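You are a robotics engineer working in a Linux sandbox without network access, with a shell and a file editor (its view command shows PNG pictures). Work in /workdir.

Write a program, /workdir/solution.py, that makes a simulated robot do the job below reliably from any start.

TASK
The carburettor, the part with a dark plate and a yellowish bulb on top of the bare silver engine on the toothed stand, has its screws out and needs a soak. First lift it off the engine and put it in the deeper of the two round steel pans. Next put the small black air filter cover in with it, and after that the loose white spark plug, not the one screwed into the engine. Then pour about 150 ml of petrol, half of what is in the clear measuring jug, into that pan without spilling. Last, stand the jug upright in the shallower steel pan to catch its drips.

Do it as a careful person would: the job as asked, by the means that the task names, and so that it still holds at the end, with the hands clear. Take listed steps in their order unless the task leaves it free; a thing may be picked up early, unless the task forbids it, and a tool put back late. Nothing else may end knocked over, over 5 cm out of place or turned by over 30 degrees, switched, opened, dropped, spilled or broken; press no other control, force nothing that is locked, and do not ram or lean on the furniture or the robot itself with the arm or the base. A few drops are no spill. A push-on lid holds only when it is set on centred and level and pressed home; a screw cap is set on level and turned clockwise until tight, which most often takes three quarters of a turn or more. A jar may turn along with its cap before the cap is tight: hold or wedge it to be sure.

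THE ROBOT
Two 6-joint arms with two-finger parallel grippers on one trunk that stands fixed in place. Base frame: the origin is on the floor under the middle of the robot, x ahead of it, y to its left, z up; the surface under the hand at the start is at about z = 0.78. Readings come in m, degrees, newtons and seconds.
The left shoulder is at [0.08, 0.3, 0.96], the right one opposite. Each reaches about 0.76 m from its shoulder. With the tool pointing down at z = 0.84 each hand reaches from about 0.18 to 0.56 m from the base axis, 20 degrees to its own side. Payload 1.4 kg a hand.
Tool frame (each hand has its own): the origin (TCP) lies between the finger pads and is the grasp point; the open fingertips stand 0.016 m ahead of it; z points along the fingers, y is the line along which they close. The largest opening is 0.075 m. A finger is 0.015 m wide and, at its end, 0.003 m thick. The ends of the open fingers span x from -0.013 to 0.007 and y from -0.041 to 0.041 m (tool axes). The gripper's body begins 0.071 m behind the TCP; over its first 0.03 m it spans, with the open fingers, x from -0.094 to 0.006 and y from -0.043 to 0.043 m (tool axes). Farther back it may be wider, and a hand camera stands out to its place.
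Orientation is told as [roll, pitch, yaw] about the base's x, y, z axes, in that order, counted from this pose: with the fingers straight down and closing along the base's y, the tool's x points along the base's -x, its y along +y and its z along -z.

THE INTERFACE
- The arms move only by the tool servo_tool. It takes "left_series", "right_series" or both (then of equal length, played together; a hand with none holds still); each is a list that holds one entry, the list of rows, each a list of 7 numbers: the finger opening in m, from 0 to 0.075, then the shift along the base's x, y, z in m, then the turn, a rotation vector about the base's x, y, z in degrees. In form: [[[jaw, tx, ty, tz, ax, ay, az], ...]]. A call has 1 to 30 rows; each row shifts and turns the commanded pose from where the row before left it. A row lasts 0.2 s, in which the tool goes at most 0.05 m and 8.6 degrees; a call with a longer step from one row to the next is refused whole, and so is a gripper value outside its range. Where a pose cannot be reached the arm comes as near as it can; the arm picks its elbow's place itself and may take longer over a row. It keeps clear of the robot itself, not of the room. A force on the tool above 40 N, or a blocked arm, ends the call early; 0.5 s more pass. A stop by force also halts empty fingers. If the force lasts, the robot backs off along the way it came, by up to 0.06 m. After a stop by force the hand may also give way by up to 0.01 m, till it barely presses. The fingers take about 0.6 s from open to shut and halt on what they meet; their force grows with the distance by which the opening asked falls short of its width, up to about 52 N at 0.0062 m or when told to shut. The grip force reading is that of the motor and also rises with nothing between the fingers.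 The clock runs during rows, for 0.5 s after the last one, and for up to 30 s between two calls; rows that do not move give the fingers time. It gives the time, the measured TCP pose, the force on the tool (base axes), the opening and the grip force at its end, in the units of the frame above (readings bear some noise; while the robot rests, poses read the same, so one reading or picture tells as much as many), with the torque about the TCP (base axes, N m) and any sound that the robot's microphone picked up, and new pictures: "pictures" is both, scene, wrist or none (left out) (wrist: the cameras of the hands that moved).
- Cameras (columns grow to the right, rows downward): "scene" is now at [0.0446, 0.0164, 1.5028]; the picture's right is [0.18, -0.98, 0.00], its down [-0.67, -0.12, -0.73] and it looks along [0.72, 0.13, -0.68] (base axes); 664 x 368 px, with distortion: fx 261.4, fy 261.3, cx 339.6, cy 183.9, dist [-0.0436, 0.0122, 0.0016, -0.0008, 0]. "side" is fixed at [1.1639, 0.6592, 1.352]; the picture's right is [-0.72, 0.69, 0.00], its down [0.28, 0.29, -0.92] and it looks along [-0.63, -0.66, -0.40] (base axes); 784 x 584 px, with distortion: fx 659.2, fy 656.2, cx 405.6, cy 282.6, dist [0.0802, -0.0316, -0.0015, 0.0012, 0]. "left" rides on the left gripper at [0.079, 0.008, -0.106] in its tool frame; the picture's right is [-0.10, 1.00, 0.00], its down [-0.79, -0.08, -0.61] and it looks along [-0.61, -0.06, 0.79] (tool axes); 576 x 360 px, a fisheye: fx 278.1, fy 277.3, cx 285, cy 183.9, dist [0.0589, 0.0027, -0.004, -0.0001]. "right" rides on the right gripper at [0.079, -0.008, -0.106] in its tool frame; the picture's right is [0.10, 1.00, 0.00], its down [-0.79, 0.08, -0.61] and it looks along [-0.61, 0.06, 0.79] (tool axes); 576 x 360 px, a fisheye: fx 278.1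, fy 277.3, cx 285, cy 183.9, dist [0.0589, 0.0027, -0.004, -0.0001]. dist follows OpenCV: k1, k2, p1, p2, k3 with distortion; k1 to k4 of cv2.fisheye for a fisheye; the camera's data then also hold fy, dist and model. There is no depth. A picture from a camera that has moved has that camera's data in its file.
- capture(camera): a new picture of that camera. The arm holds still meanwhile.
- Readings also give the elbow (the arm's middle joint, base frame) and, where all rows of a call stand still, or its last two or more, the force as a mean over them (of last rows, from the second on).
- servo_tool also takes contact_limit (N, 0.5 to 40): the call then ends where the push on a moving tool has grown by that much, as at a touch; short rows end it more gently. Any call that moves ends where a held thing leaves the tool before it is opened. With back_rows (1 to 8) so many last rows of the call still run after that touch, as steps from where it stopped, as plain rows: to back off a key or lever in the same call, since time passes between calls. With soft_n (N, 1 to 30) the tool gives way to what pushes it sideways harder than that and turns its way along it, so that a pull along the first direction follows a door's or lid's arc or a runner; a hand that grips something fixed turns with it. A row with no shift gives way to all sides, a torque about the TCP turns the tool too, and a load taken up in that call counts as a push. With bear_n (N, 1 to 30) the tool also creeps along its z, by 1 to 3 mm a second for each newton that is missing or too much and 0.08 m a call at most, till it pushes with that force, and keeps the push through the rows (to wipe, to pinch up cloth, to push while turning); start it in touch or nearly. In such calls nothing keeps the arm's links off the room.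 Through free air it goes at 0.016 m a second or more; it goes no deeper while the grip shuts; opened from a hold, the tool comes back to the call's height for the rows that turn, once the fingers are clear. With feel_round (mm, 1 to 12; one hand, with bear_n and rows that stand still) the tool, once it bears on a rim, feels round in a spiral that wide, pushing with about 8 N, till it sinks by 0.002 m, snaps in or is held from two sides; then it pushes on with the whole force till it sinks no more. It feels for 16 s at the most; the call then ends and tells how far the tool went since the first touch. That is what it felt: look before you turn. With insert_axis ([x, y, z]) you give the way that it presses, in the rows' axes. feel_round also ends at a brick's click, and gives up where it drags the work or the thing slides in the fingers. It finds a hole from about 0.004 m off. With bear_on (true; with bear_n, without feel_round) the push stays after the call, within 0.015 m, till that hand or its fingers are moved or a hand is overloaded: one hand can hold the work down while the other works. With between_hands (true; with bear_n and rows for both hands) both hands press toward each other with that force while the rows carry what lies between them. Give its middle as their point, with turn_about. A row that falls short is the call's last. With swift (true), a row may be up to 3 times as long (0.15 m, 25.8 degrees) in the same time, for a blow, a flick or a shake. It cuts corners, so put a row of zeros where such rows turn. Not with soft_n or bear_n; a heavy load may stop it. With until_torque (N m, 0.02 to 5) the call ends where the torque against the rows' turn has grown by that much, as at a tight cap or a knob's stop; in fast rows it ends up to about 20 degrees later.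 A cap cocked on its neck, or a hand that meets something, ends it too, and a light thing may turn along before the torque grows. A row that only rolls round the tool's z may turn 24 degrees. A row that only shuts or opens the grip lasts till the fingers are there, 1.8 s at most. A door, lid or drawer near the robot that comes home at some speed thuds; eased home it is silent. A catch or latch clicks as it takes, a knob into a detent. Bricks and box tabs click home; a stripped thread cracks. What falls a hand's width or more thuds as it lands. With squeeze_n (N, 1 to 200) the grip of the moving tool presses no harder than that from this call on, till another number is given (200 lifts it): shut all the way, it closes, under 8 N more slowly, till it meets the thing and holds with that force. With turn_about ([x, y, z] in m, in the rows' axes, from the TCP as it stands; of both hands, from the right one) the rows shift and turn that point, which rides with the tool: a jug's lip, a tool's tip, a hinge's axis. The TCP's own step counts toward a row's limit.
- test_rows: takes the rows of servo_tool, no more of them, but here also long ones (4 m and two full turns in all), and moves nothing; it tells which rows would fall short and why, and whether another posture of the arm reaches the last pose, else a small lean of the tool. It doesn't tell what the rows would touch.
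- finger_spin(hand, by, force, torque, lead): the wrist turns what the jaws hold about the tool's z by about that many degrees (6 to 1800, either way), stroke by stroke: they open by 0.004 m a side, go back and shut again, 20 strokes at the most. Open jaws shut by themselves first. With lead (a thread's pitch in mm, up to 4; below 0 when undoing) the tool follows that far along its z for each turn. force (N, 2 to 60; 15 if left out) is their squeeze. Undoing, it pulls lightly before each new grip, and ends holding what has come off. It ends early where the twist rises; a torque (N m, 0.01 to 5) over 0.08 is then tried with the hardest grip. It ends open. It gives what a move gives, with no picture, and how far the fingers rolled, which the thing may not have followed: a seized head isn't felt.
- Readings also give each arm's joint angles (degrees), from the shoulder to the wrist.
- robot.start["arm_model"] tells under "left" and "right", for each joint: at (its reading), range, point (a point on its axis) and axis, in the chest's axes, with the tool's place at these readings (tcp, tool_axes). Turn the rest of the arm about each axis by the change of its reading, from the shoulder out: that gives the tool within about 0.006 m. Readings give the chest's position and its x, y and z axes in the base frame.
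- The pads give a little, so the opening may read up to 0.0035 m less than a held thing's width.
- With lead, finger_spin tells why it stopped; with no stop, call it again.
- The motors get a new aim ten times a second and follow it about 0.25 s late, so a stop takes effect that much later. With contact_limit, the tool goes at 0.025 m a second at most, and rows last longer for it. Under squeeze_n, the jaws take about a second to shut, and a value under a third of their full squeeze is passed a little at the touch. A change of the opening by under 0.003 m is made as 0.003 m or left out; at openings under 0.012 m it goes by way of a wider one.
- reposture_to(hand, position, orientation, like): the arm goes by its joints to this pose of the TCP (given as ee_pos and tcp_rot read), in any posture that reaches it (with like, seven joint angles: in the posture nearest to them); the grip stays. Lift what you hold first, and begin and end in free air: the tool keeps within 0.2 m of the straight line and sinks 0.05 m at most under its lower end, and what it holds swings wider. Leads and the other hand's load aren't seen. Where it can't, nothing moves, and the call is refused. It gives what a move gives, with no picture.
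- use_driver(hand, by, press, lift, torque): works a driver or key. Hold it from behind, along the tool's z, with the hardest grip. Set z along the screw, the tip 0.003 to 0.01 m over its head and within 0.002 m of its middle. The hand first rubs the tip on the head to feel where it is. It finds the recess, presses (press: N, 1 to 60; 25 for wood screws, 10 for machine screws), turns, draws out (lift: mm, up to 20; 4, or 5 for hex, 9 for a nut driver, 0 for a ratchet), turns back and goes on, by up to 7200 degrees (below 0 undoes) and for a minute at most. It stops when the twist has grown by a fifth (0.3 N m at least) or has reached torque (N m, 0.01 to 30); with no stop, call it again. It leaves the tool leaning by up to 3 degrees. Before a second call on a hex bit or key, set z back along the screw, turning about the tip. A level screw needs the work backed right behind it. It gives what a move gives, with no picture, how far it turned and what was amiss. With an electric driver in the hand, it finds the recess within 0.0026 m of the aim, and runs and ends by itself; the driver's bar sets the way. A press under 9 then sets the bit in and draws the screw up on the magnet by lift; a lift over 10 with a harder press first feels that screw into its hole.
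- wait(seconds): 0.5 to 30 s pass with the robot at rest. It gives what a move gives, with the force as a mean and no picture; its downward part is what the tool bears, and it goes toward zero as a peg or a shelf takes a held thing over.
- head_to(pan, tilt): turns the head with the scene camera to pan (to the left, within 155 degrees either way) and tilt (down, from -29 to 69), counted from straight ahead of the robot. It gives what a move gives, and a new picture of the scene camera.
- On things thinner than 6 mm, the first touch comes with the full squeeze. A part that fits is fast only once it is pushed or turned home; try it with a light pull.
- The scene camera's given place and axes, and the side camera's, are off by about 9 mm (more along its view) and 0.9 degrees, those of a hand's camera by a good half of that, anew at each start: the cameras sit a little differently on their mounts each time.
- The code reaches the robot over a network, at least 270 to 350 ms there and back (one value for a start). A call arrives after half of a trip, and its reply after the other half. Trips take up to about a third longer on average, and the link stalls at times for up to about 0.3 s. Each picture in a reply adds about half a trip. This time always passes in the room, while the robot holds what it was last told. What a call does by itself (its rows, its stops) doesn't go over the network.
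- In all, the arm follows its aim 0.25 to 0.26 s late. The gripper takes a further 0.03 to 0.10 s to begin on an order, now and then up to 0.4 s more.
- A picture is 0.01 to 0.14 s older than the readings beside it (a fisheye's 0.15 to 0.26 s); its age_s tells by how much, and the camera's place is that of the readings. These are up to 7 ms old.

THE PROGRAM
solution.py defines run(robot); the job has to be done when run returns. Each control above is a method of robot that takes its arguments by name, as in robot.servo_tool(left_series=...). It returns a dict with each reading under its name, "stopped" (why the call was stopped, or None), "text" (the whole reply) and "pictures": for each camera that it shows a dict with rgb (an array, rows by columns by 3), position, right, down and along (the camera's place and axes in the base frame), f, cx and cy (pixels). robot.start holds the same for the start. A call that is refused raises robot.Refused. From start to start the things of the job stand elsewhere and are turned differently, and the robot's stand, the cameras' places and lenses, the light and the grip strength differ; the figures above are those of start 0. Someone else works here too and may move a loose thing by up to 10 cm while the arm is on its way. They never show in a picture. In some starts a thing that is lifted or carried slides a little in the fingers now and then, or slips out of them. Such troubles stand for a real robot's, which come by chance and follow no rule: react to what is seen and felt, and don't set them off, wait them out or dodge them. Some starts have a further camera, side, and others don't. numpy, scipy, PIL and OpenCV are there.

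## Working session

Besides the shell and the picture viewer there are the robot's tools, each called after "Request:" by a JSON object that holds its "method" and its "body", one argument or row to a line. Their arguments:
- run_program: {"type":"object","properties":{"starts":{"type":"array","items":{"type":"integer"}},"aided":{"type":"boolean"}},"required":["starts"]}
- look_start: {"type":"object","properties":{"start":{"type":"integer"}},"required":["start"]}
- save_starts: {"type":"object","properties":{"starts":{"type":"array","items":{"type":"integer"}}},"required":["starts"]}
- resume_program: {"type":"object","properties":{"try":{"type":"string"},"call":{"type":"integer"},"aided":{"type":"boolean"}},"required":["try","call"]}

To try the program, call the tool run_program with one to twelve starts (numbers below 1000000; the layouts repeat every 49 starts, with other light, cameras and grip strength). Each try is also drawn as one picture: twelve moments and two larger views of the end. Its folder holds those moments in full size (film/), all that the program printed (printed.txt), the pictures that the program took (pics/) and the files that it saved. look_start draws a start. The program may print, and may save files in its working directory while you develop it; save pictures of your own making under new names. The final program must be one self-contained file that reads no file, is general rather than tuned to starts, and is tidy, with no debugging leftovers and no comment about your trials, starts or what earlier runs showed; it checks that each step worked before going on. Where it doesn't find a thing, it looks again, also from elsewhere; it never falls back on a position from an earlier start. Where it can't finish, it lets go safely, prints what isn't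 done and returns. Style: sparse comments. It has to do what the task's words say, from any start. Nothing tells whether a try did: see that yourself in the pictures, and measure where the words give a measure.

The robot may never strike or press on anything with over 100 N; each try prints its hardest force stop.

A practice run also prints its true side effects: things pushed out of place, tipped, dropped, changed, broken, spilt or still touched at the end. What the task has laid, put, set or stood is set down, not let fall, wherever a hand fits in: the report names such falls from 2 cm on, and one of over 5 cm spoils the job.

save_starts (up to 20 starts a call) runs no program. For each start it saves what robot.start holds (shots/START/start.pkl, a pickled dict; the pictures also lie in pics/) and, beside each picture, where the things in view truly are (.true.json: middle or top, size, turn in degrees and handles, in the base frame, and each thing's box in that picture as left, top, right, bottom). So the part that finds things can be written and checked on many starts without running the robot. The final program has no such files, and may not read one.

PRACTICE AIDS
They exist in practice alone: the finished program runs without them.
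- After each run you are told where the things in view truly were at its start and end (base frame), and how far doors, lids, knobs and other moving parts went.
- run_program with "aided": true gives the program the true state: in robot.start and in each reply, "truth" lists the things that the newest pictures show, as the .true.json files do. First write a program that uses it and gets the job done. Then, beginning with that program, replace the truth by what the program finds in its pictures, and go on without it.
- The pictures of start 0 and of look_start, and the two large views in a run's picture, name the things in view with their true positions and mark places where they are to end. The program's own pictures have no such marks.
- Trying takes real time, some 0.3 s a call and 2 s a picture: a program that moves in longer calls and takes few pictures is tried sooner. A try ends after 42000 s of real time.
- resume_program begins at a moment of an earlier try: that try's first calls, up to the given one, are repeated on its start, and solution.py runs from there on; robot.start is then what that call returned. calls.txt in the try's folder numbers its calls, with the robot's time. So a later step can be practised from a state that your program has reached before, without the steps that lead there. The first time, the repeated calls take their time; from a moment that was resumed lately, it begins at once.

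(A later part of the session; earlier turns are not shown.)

View /workdir/v/m.png

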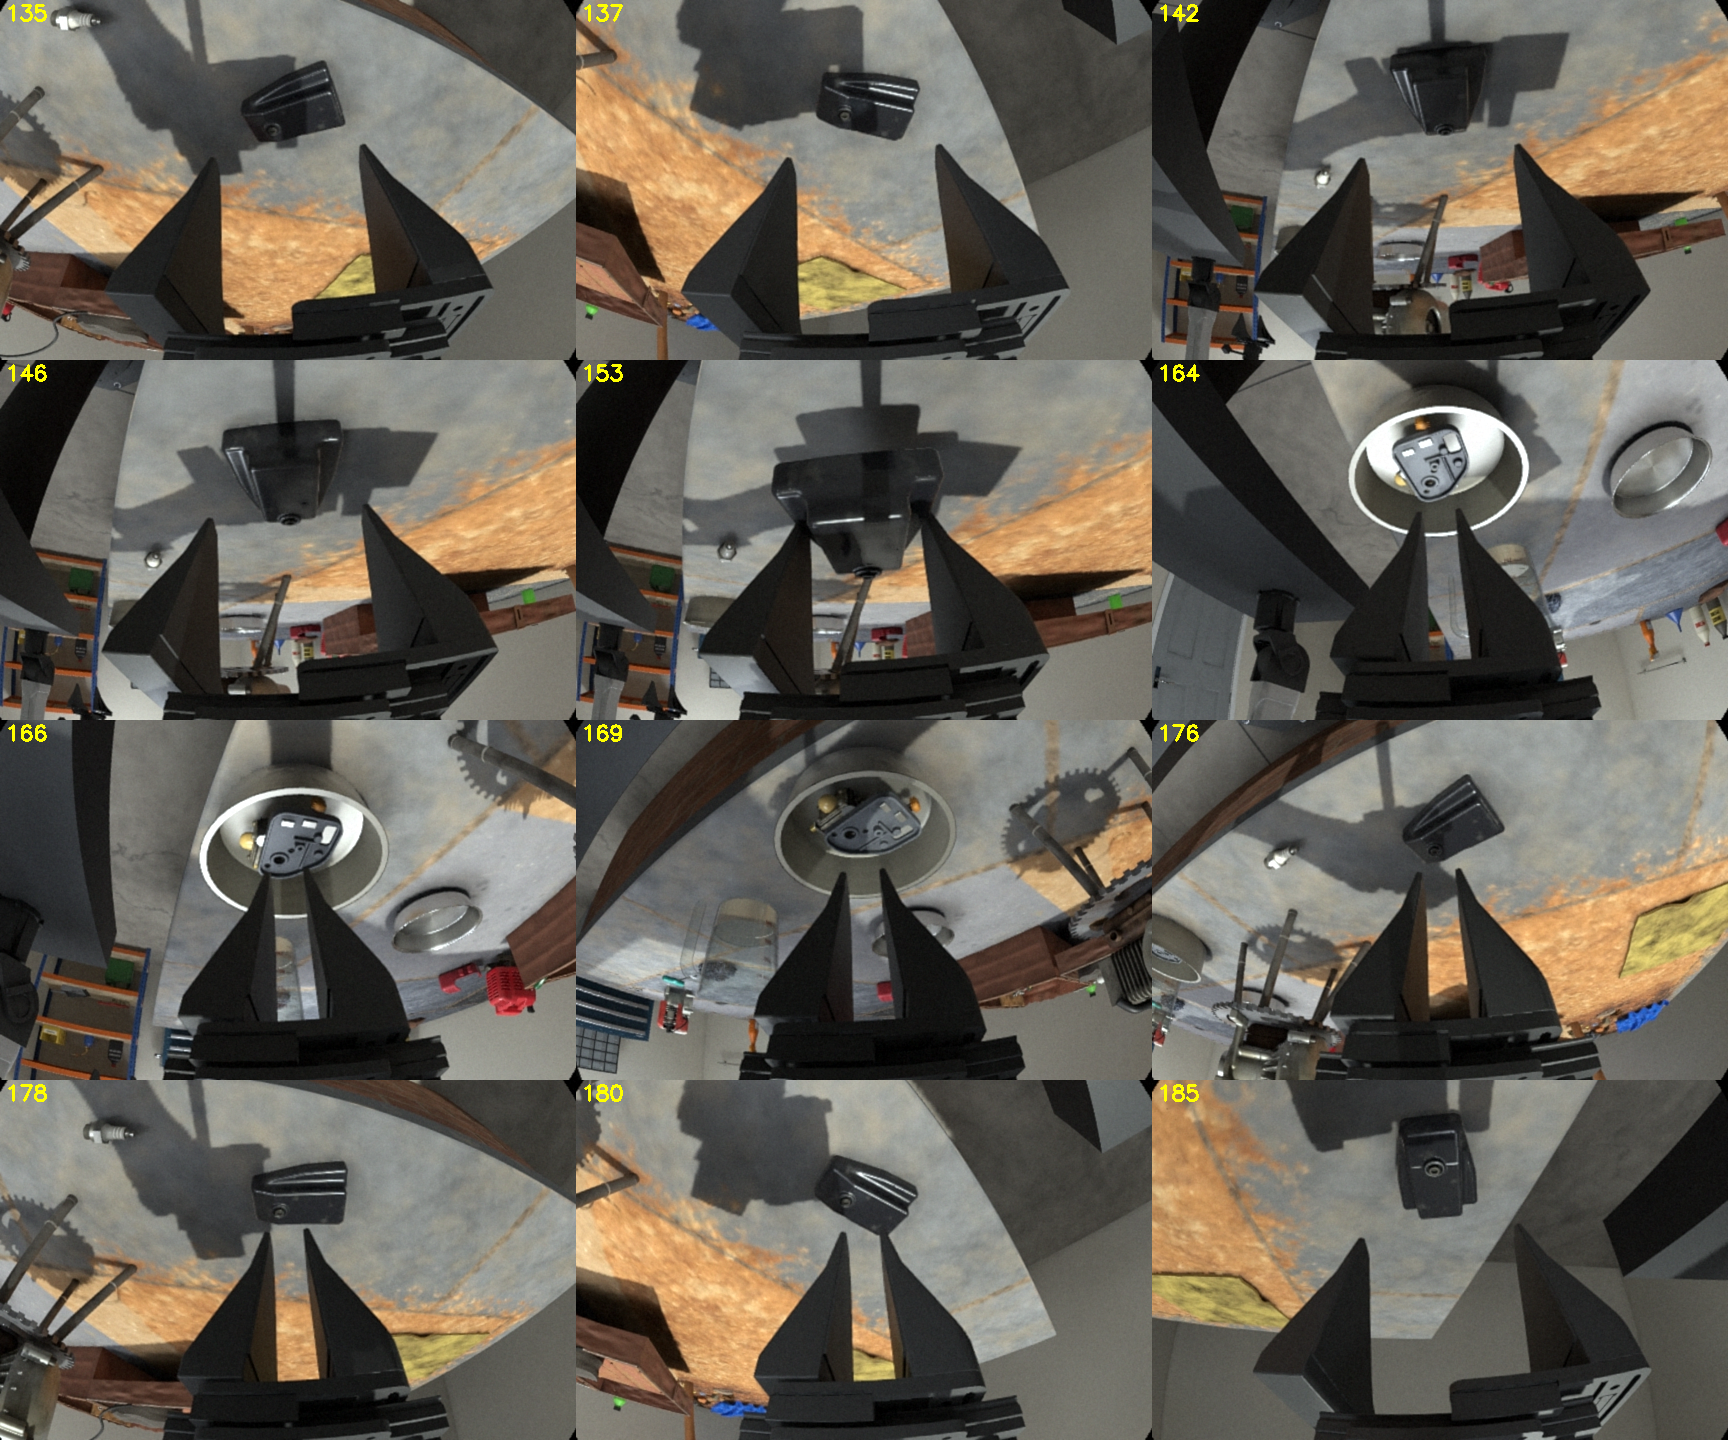

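View /workdir/v/a.png

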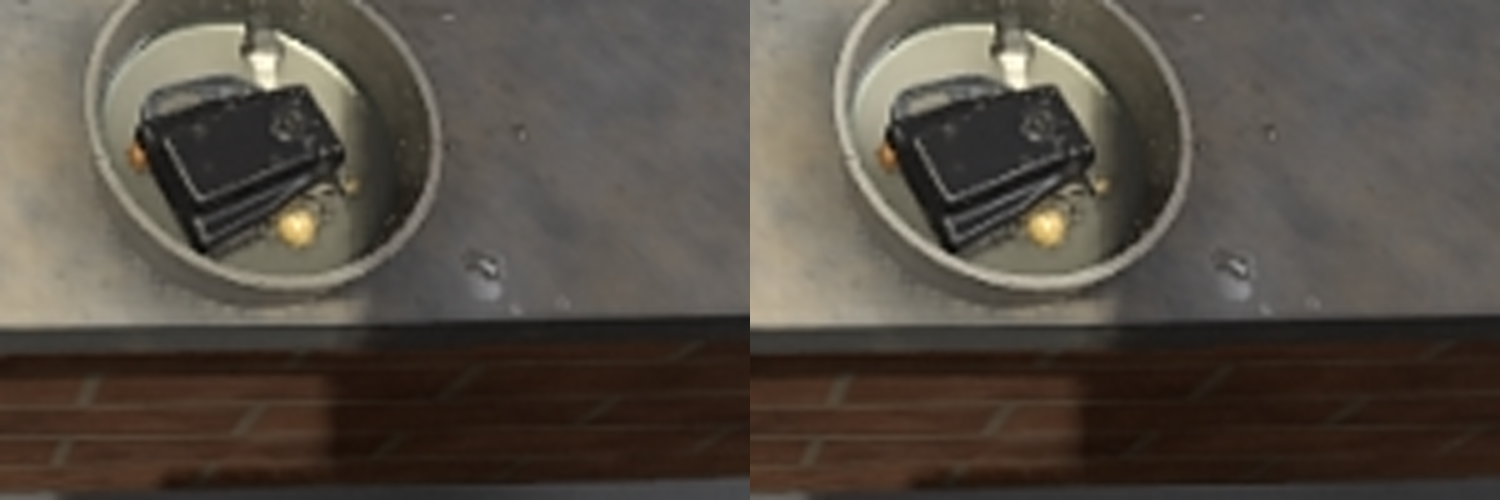

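```bash
cd /workdir && python - <<'E'
import cv2,glob,numpy as np,os
S=sorted(glob.glob('/workdir/runs/037_start442/pics/*_scene.png'))
ims=[]
for f in S[-6:]:
    im=cv2.resize(cv2.imread(f)[210:320,360:520],None,fx=3.5,fy=3.5,interpolation=cv2.INTER_CUBIC)
    cv2.putText(im,os.path.basename(f)[:3],(5,20),0,0.7,(0,255,255),2); ims.append(im)
cv2.imwrite('/workdir/v/b.png',np.vstack([np.hstack(ims[:3]),np.hstack(ims[3:])]))
ims=[]
for d in sorted(glob.glob('/workdir/runs/03[67]_start*')):
    f=sorted(glob.glob(d+'/pics/*_scene.png'))[-1]
    im=cv2.resize(cv2.imread(f)[150:310,330:500],None,fx=2.2,fy=2.2,interpolation=cv2.INTER_CUBIC)
    cv2.putText(im,d[-3:],(5,20),0,0.7,(0,255,255),2); ims.append(im)
cv2.imwrite('/workdir/v/c.png',np.vstack([np.hstack(ims[i:i+5]) for i in range(0,20,5)]))
E
grep -H Done runs/03[67]_start*/printed.txt
```

```text
runs/036_start425/printed.txt:Done; poured about 148 of 305 ml.
runs/036_start426/printed.txt:Done; poured about 154 of 302 ml.
runs/036_start427/printed.txt:Done; poured about 147 of 306 ml.
runs/036_start428/printed.txt:Done; poured about 163 of 303 ml.
runs/036_start429/printed.txt:Done; poured about 144 of 312 ml.
runs/036_start430/printed.txt:Done; poured about 149 of 300 ml.
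runs/036_start431/printed.txt:Done; poured about 146 of 302 ml.
runs/036_start432/printed.txt:Done; poured about 152 of 309 ml.
runs/036_start433/printed.txt:Done; poured about 165 of 290 ml.
runs/036_start434/printed.txt:Done; poured about 151 of 310 ml.
runs/037_start435/printed.txt:Done; poured about 143 of 298 ml.
runs/037_start436/printed.txt:Done; poured about 146 of 310 ml.
runs/037_start437/printed.txt:Done; poured about 138 of 298 ml.
runs/037_start438/printed.txt:Done; poured about 147 of 302 ml.
runs/037_start439/printed.txt:Done; poured about 157 of 295 ml.
runs/037_start440/printed.txt:Done; poured about 146 of 308 ml.
runs/037_start441/printed.txt:Done; poured about 152 of 298 ml.
runs/037_start442/printed.txt:Done; poured about 144 of 298 ml.
runs/037_start443/printed.txt:Done; poured about 143 of 303 ml.
runs/037_start444/printed.txt:Done; poured about 147 of 305 ml.
```

View /workdir/v/b.png

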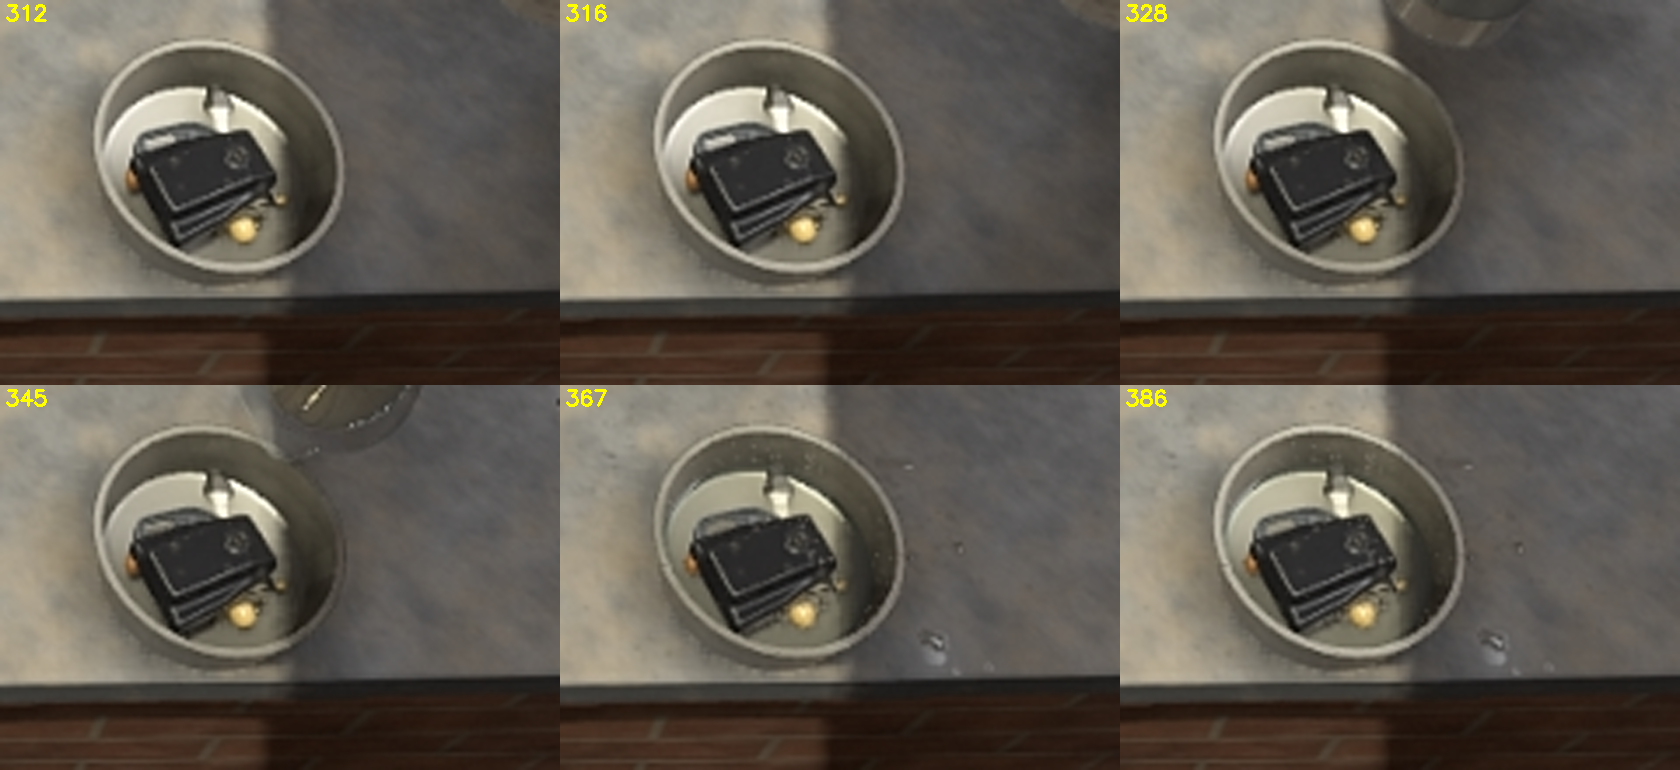

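View /workdir/v/c.png

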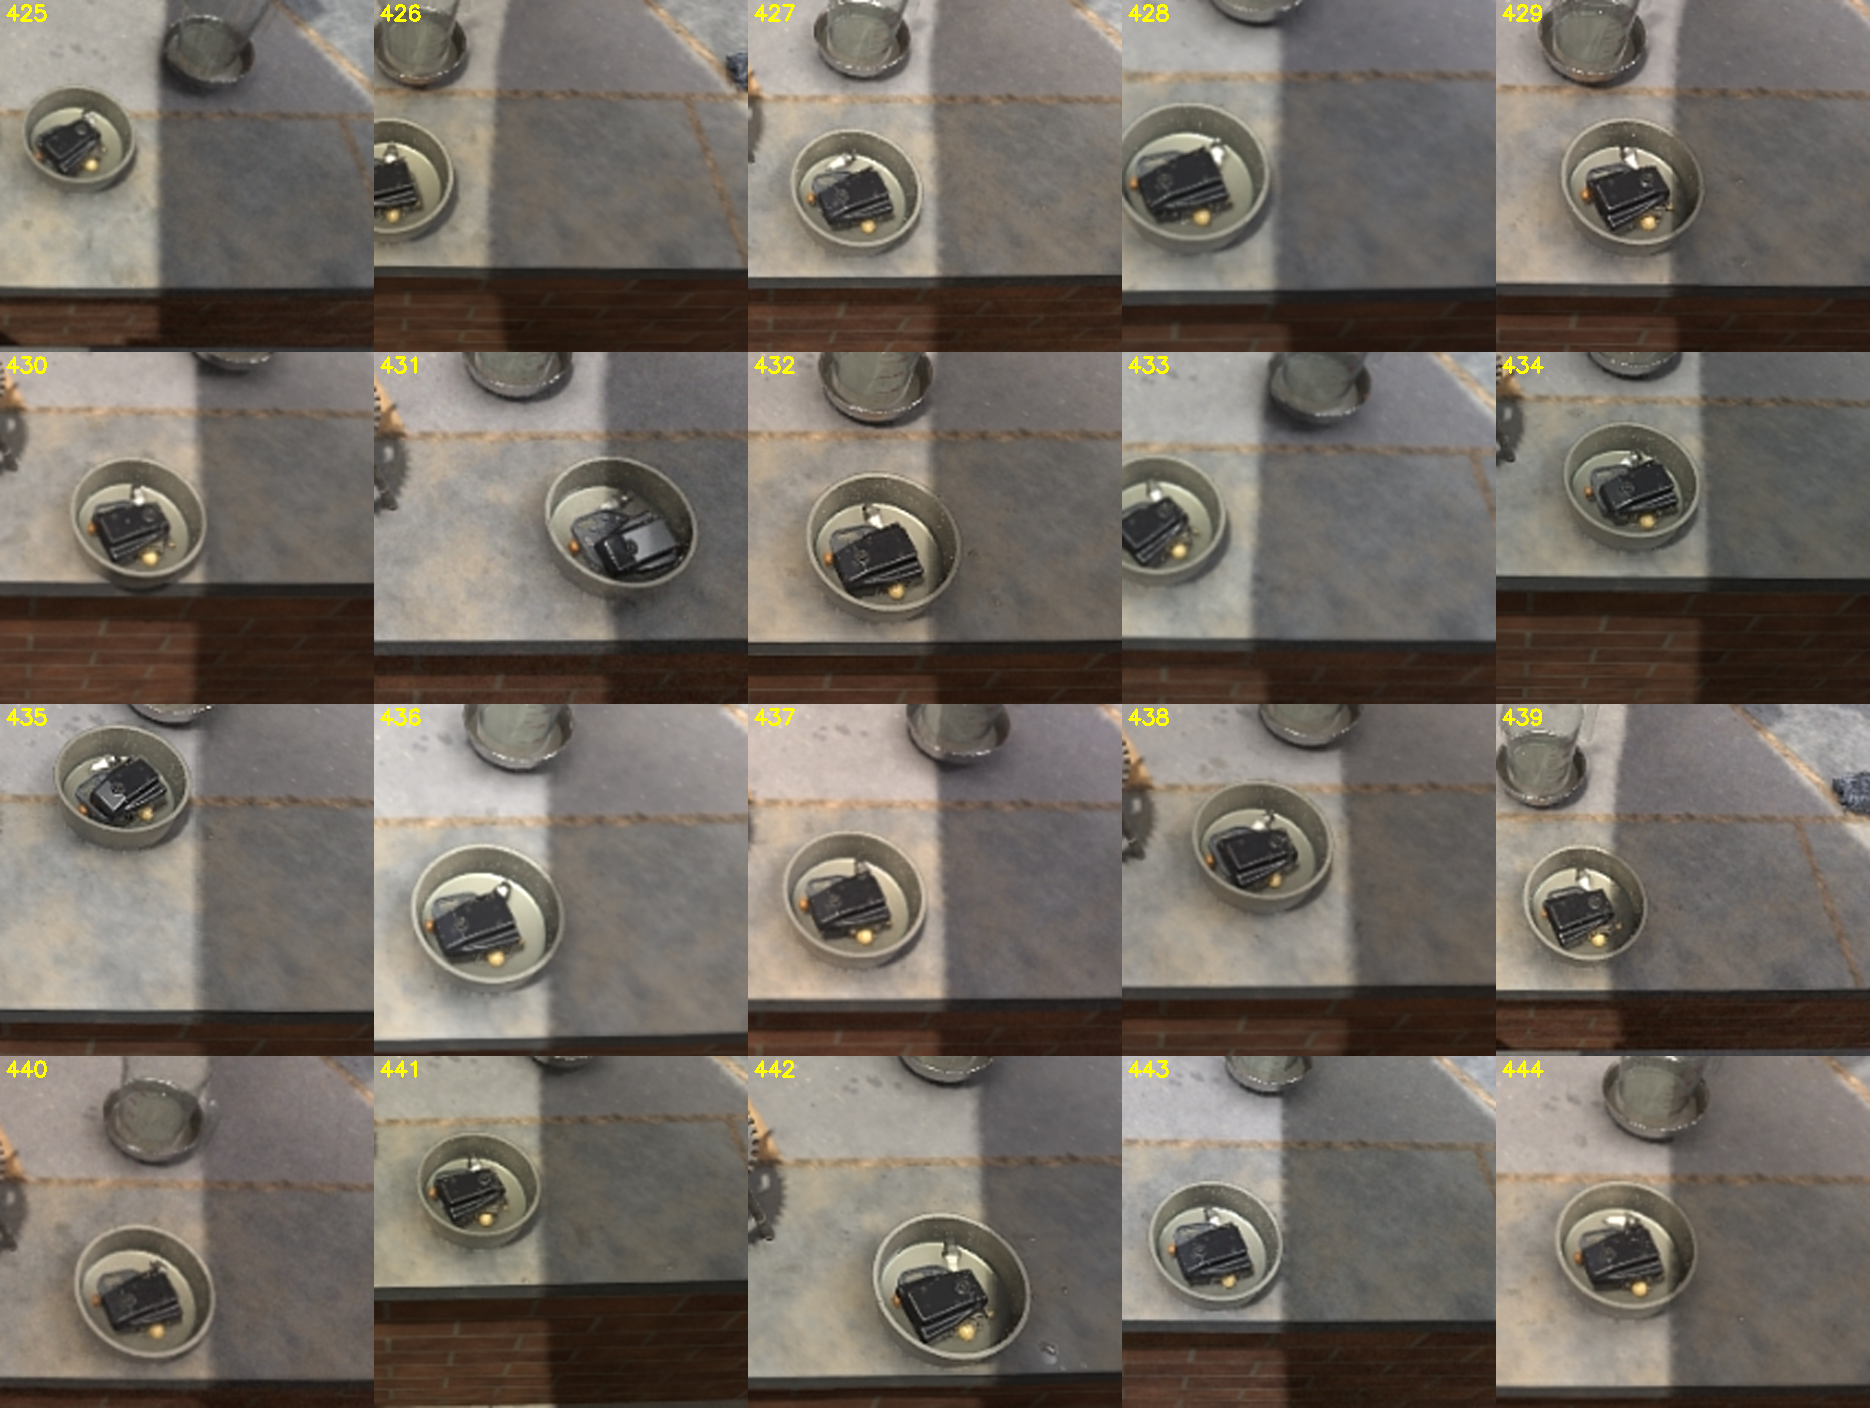

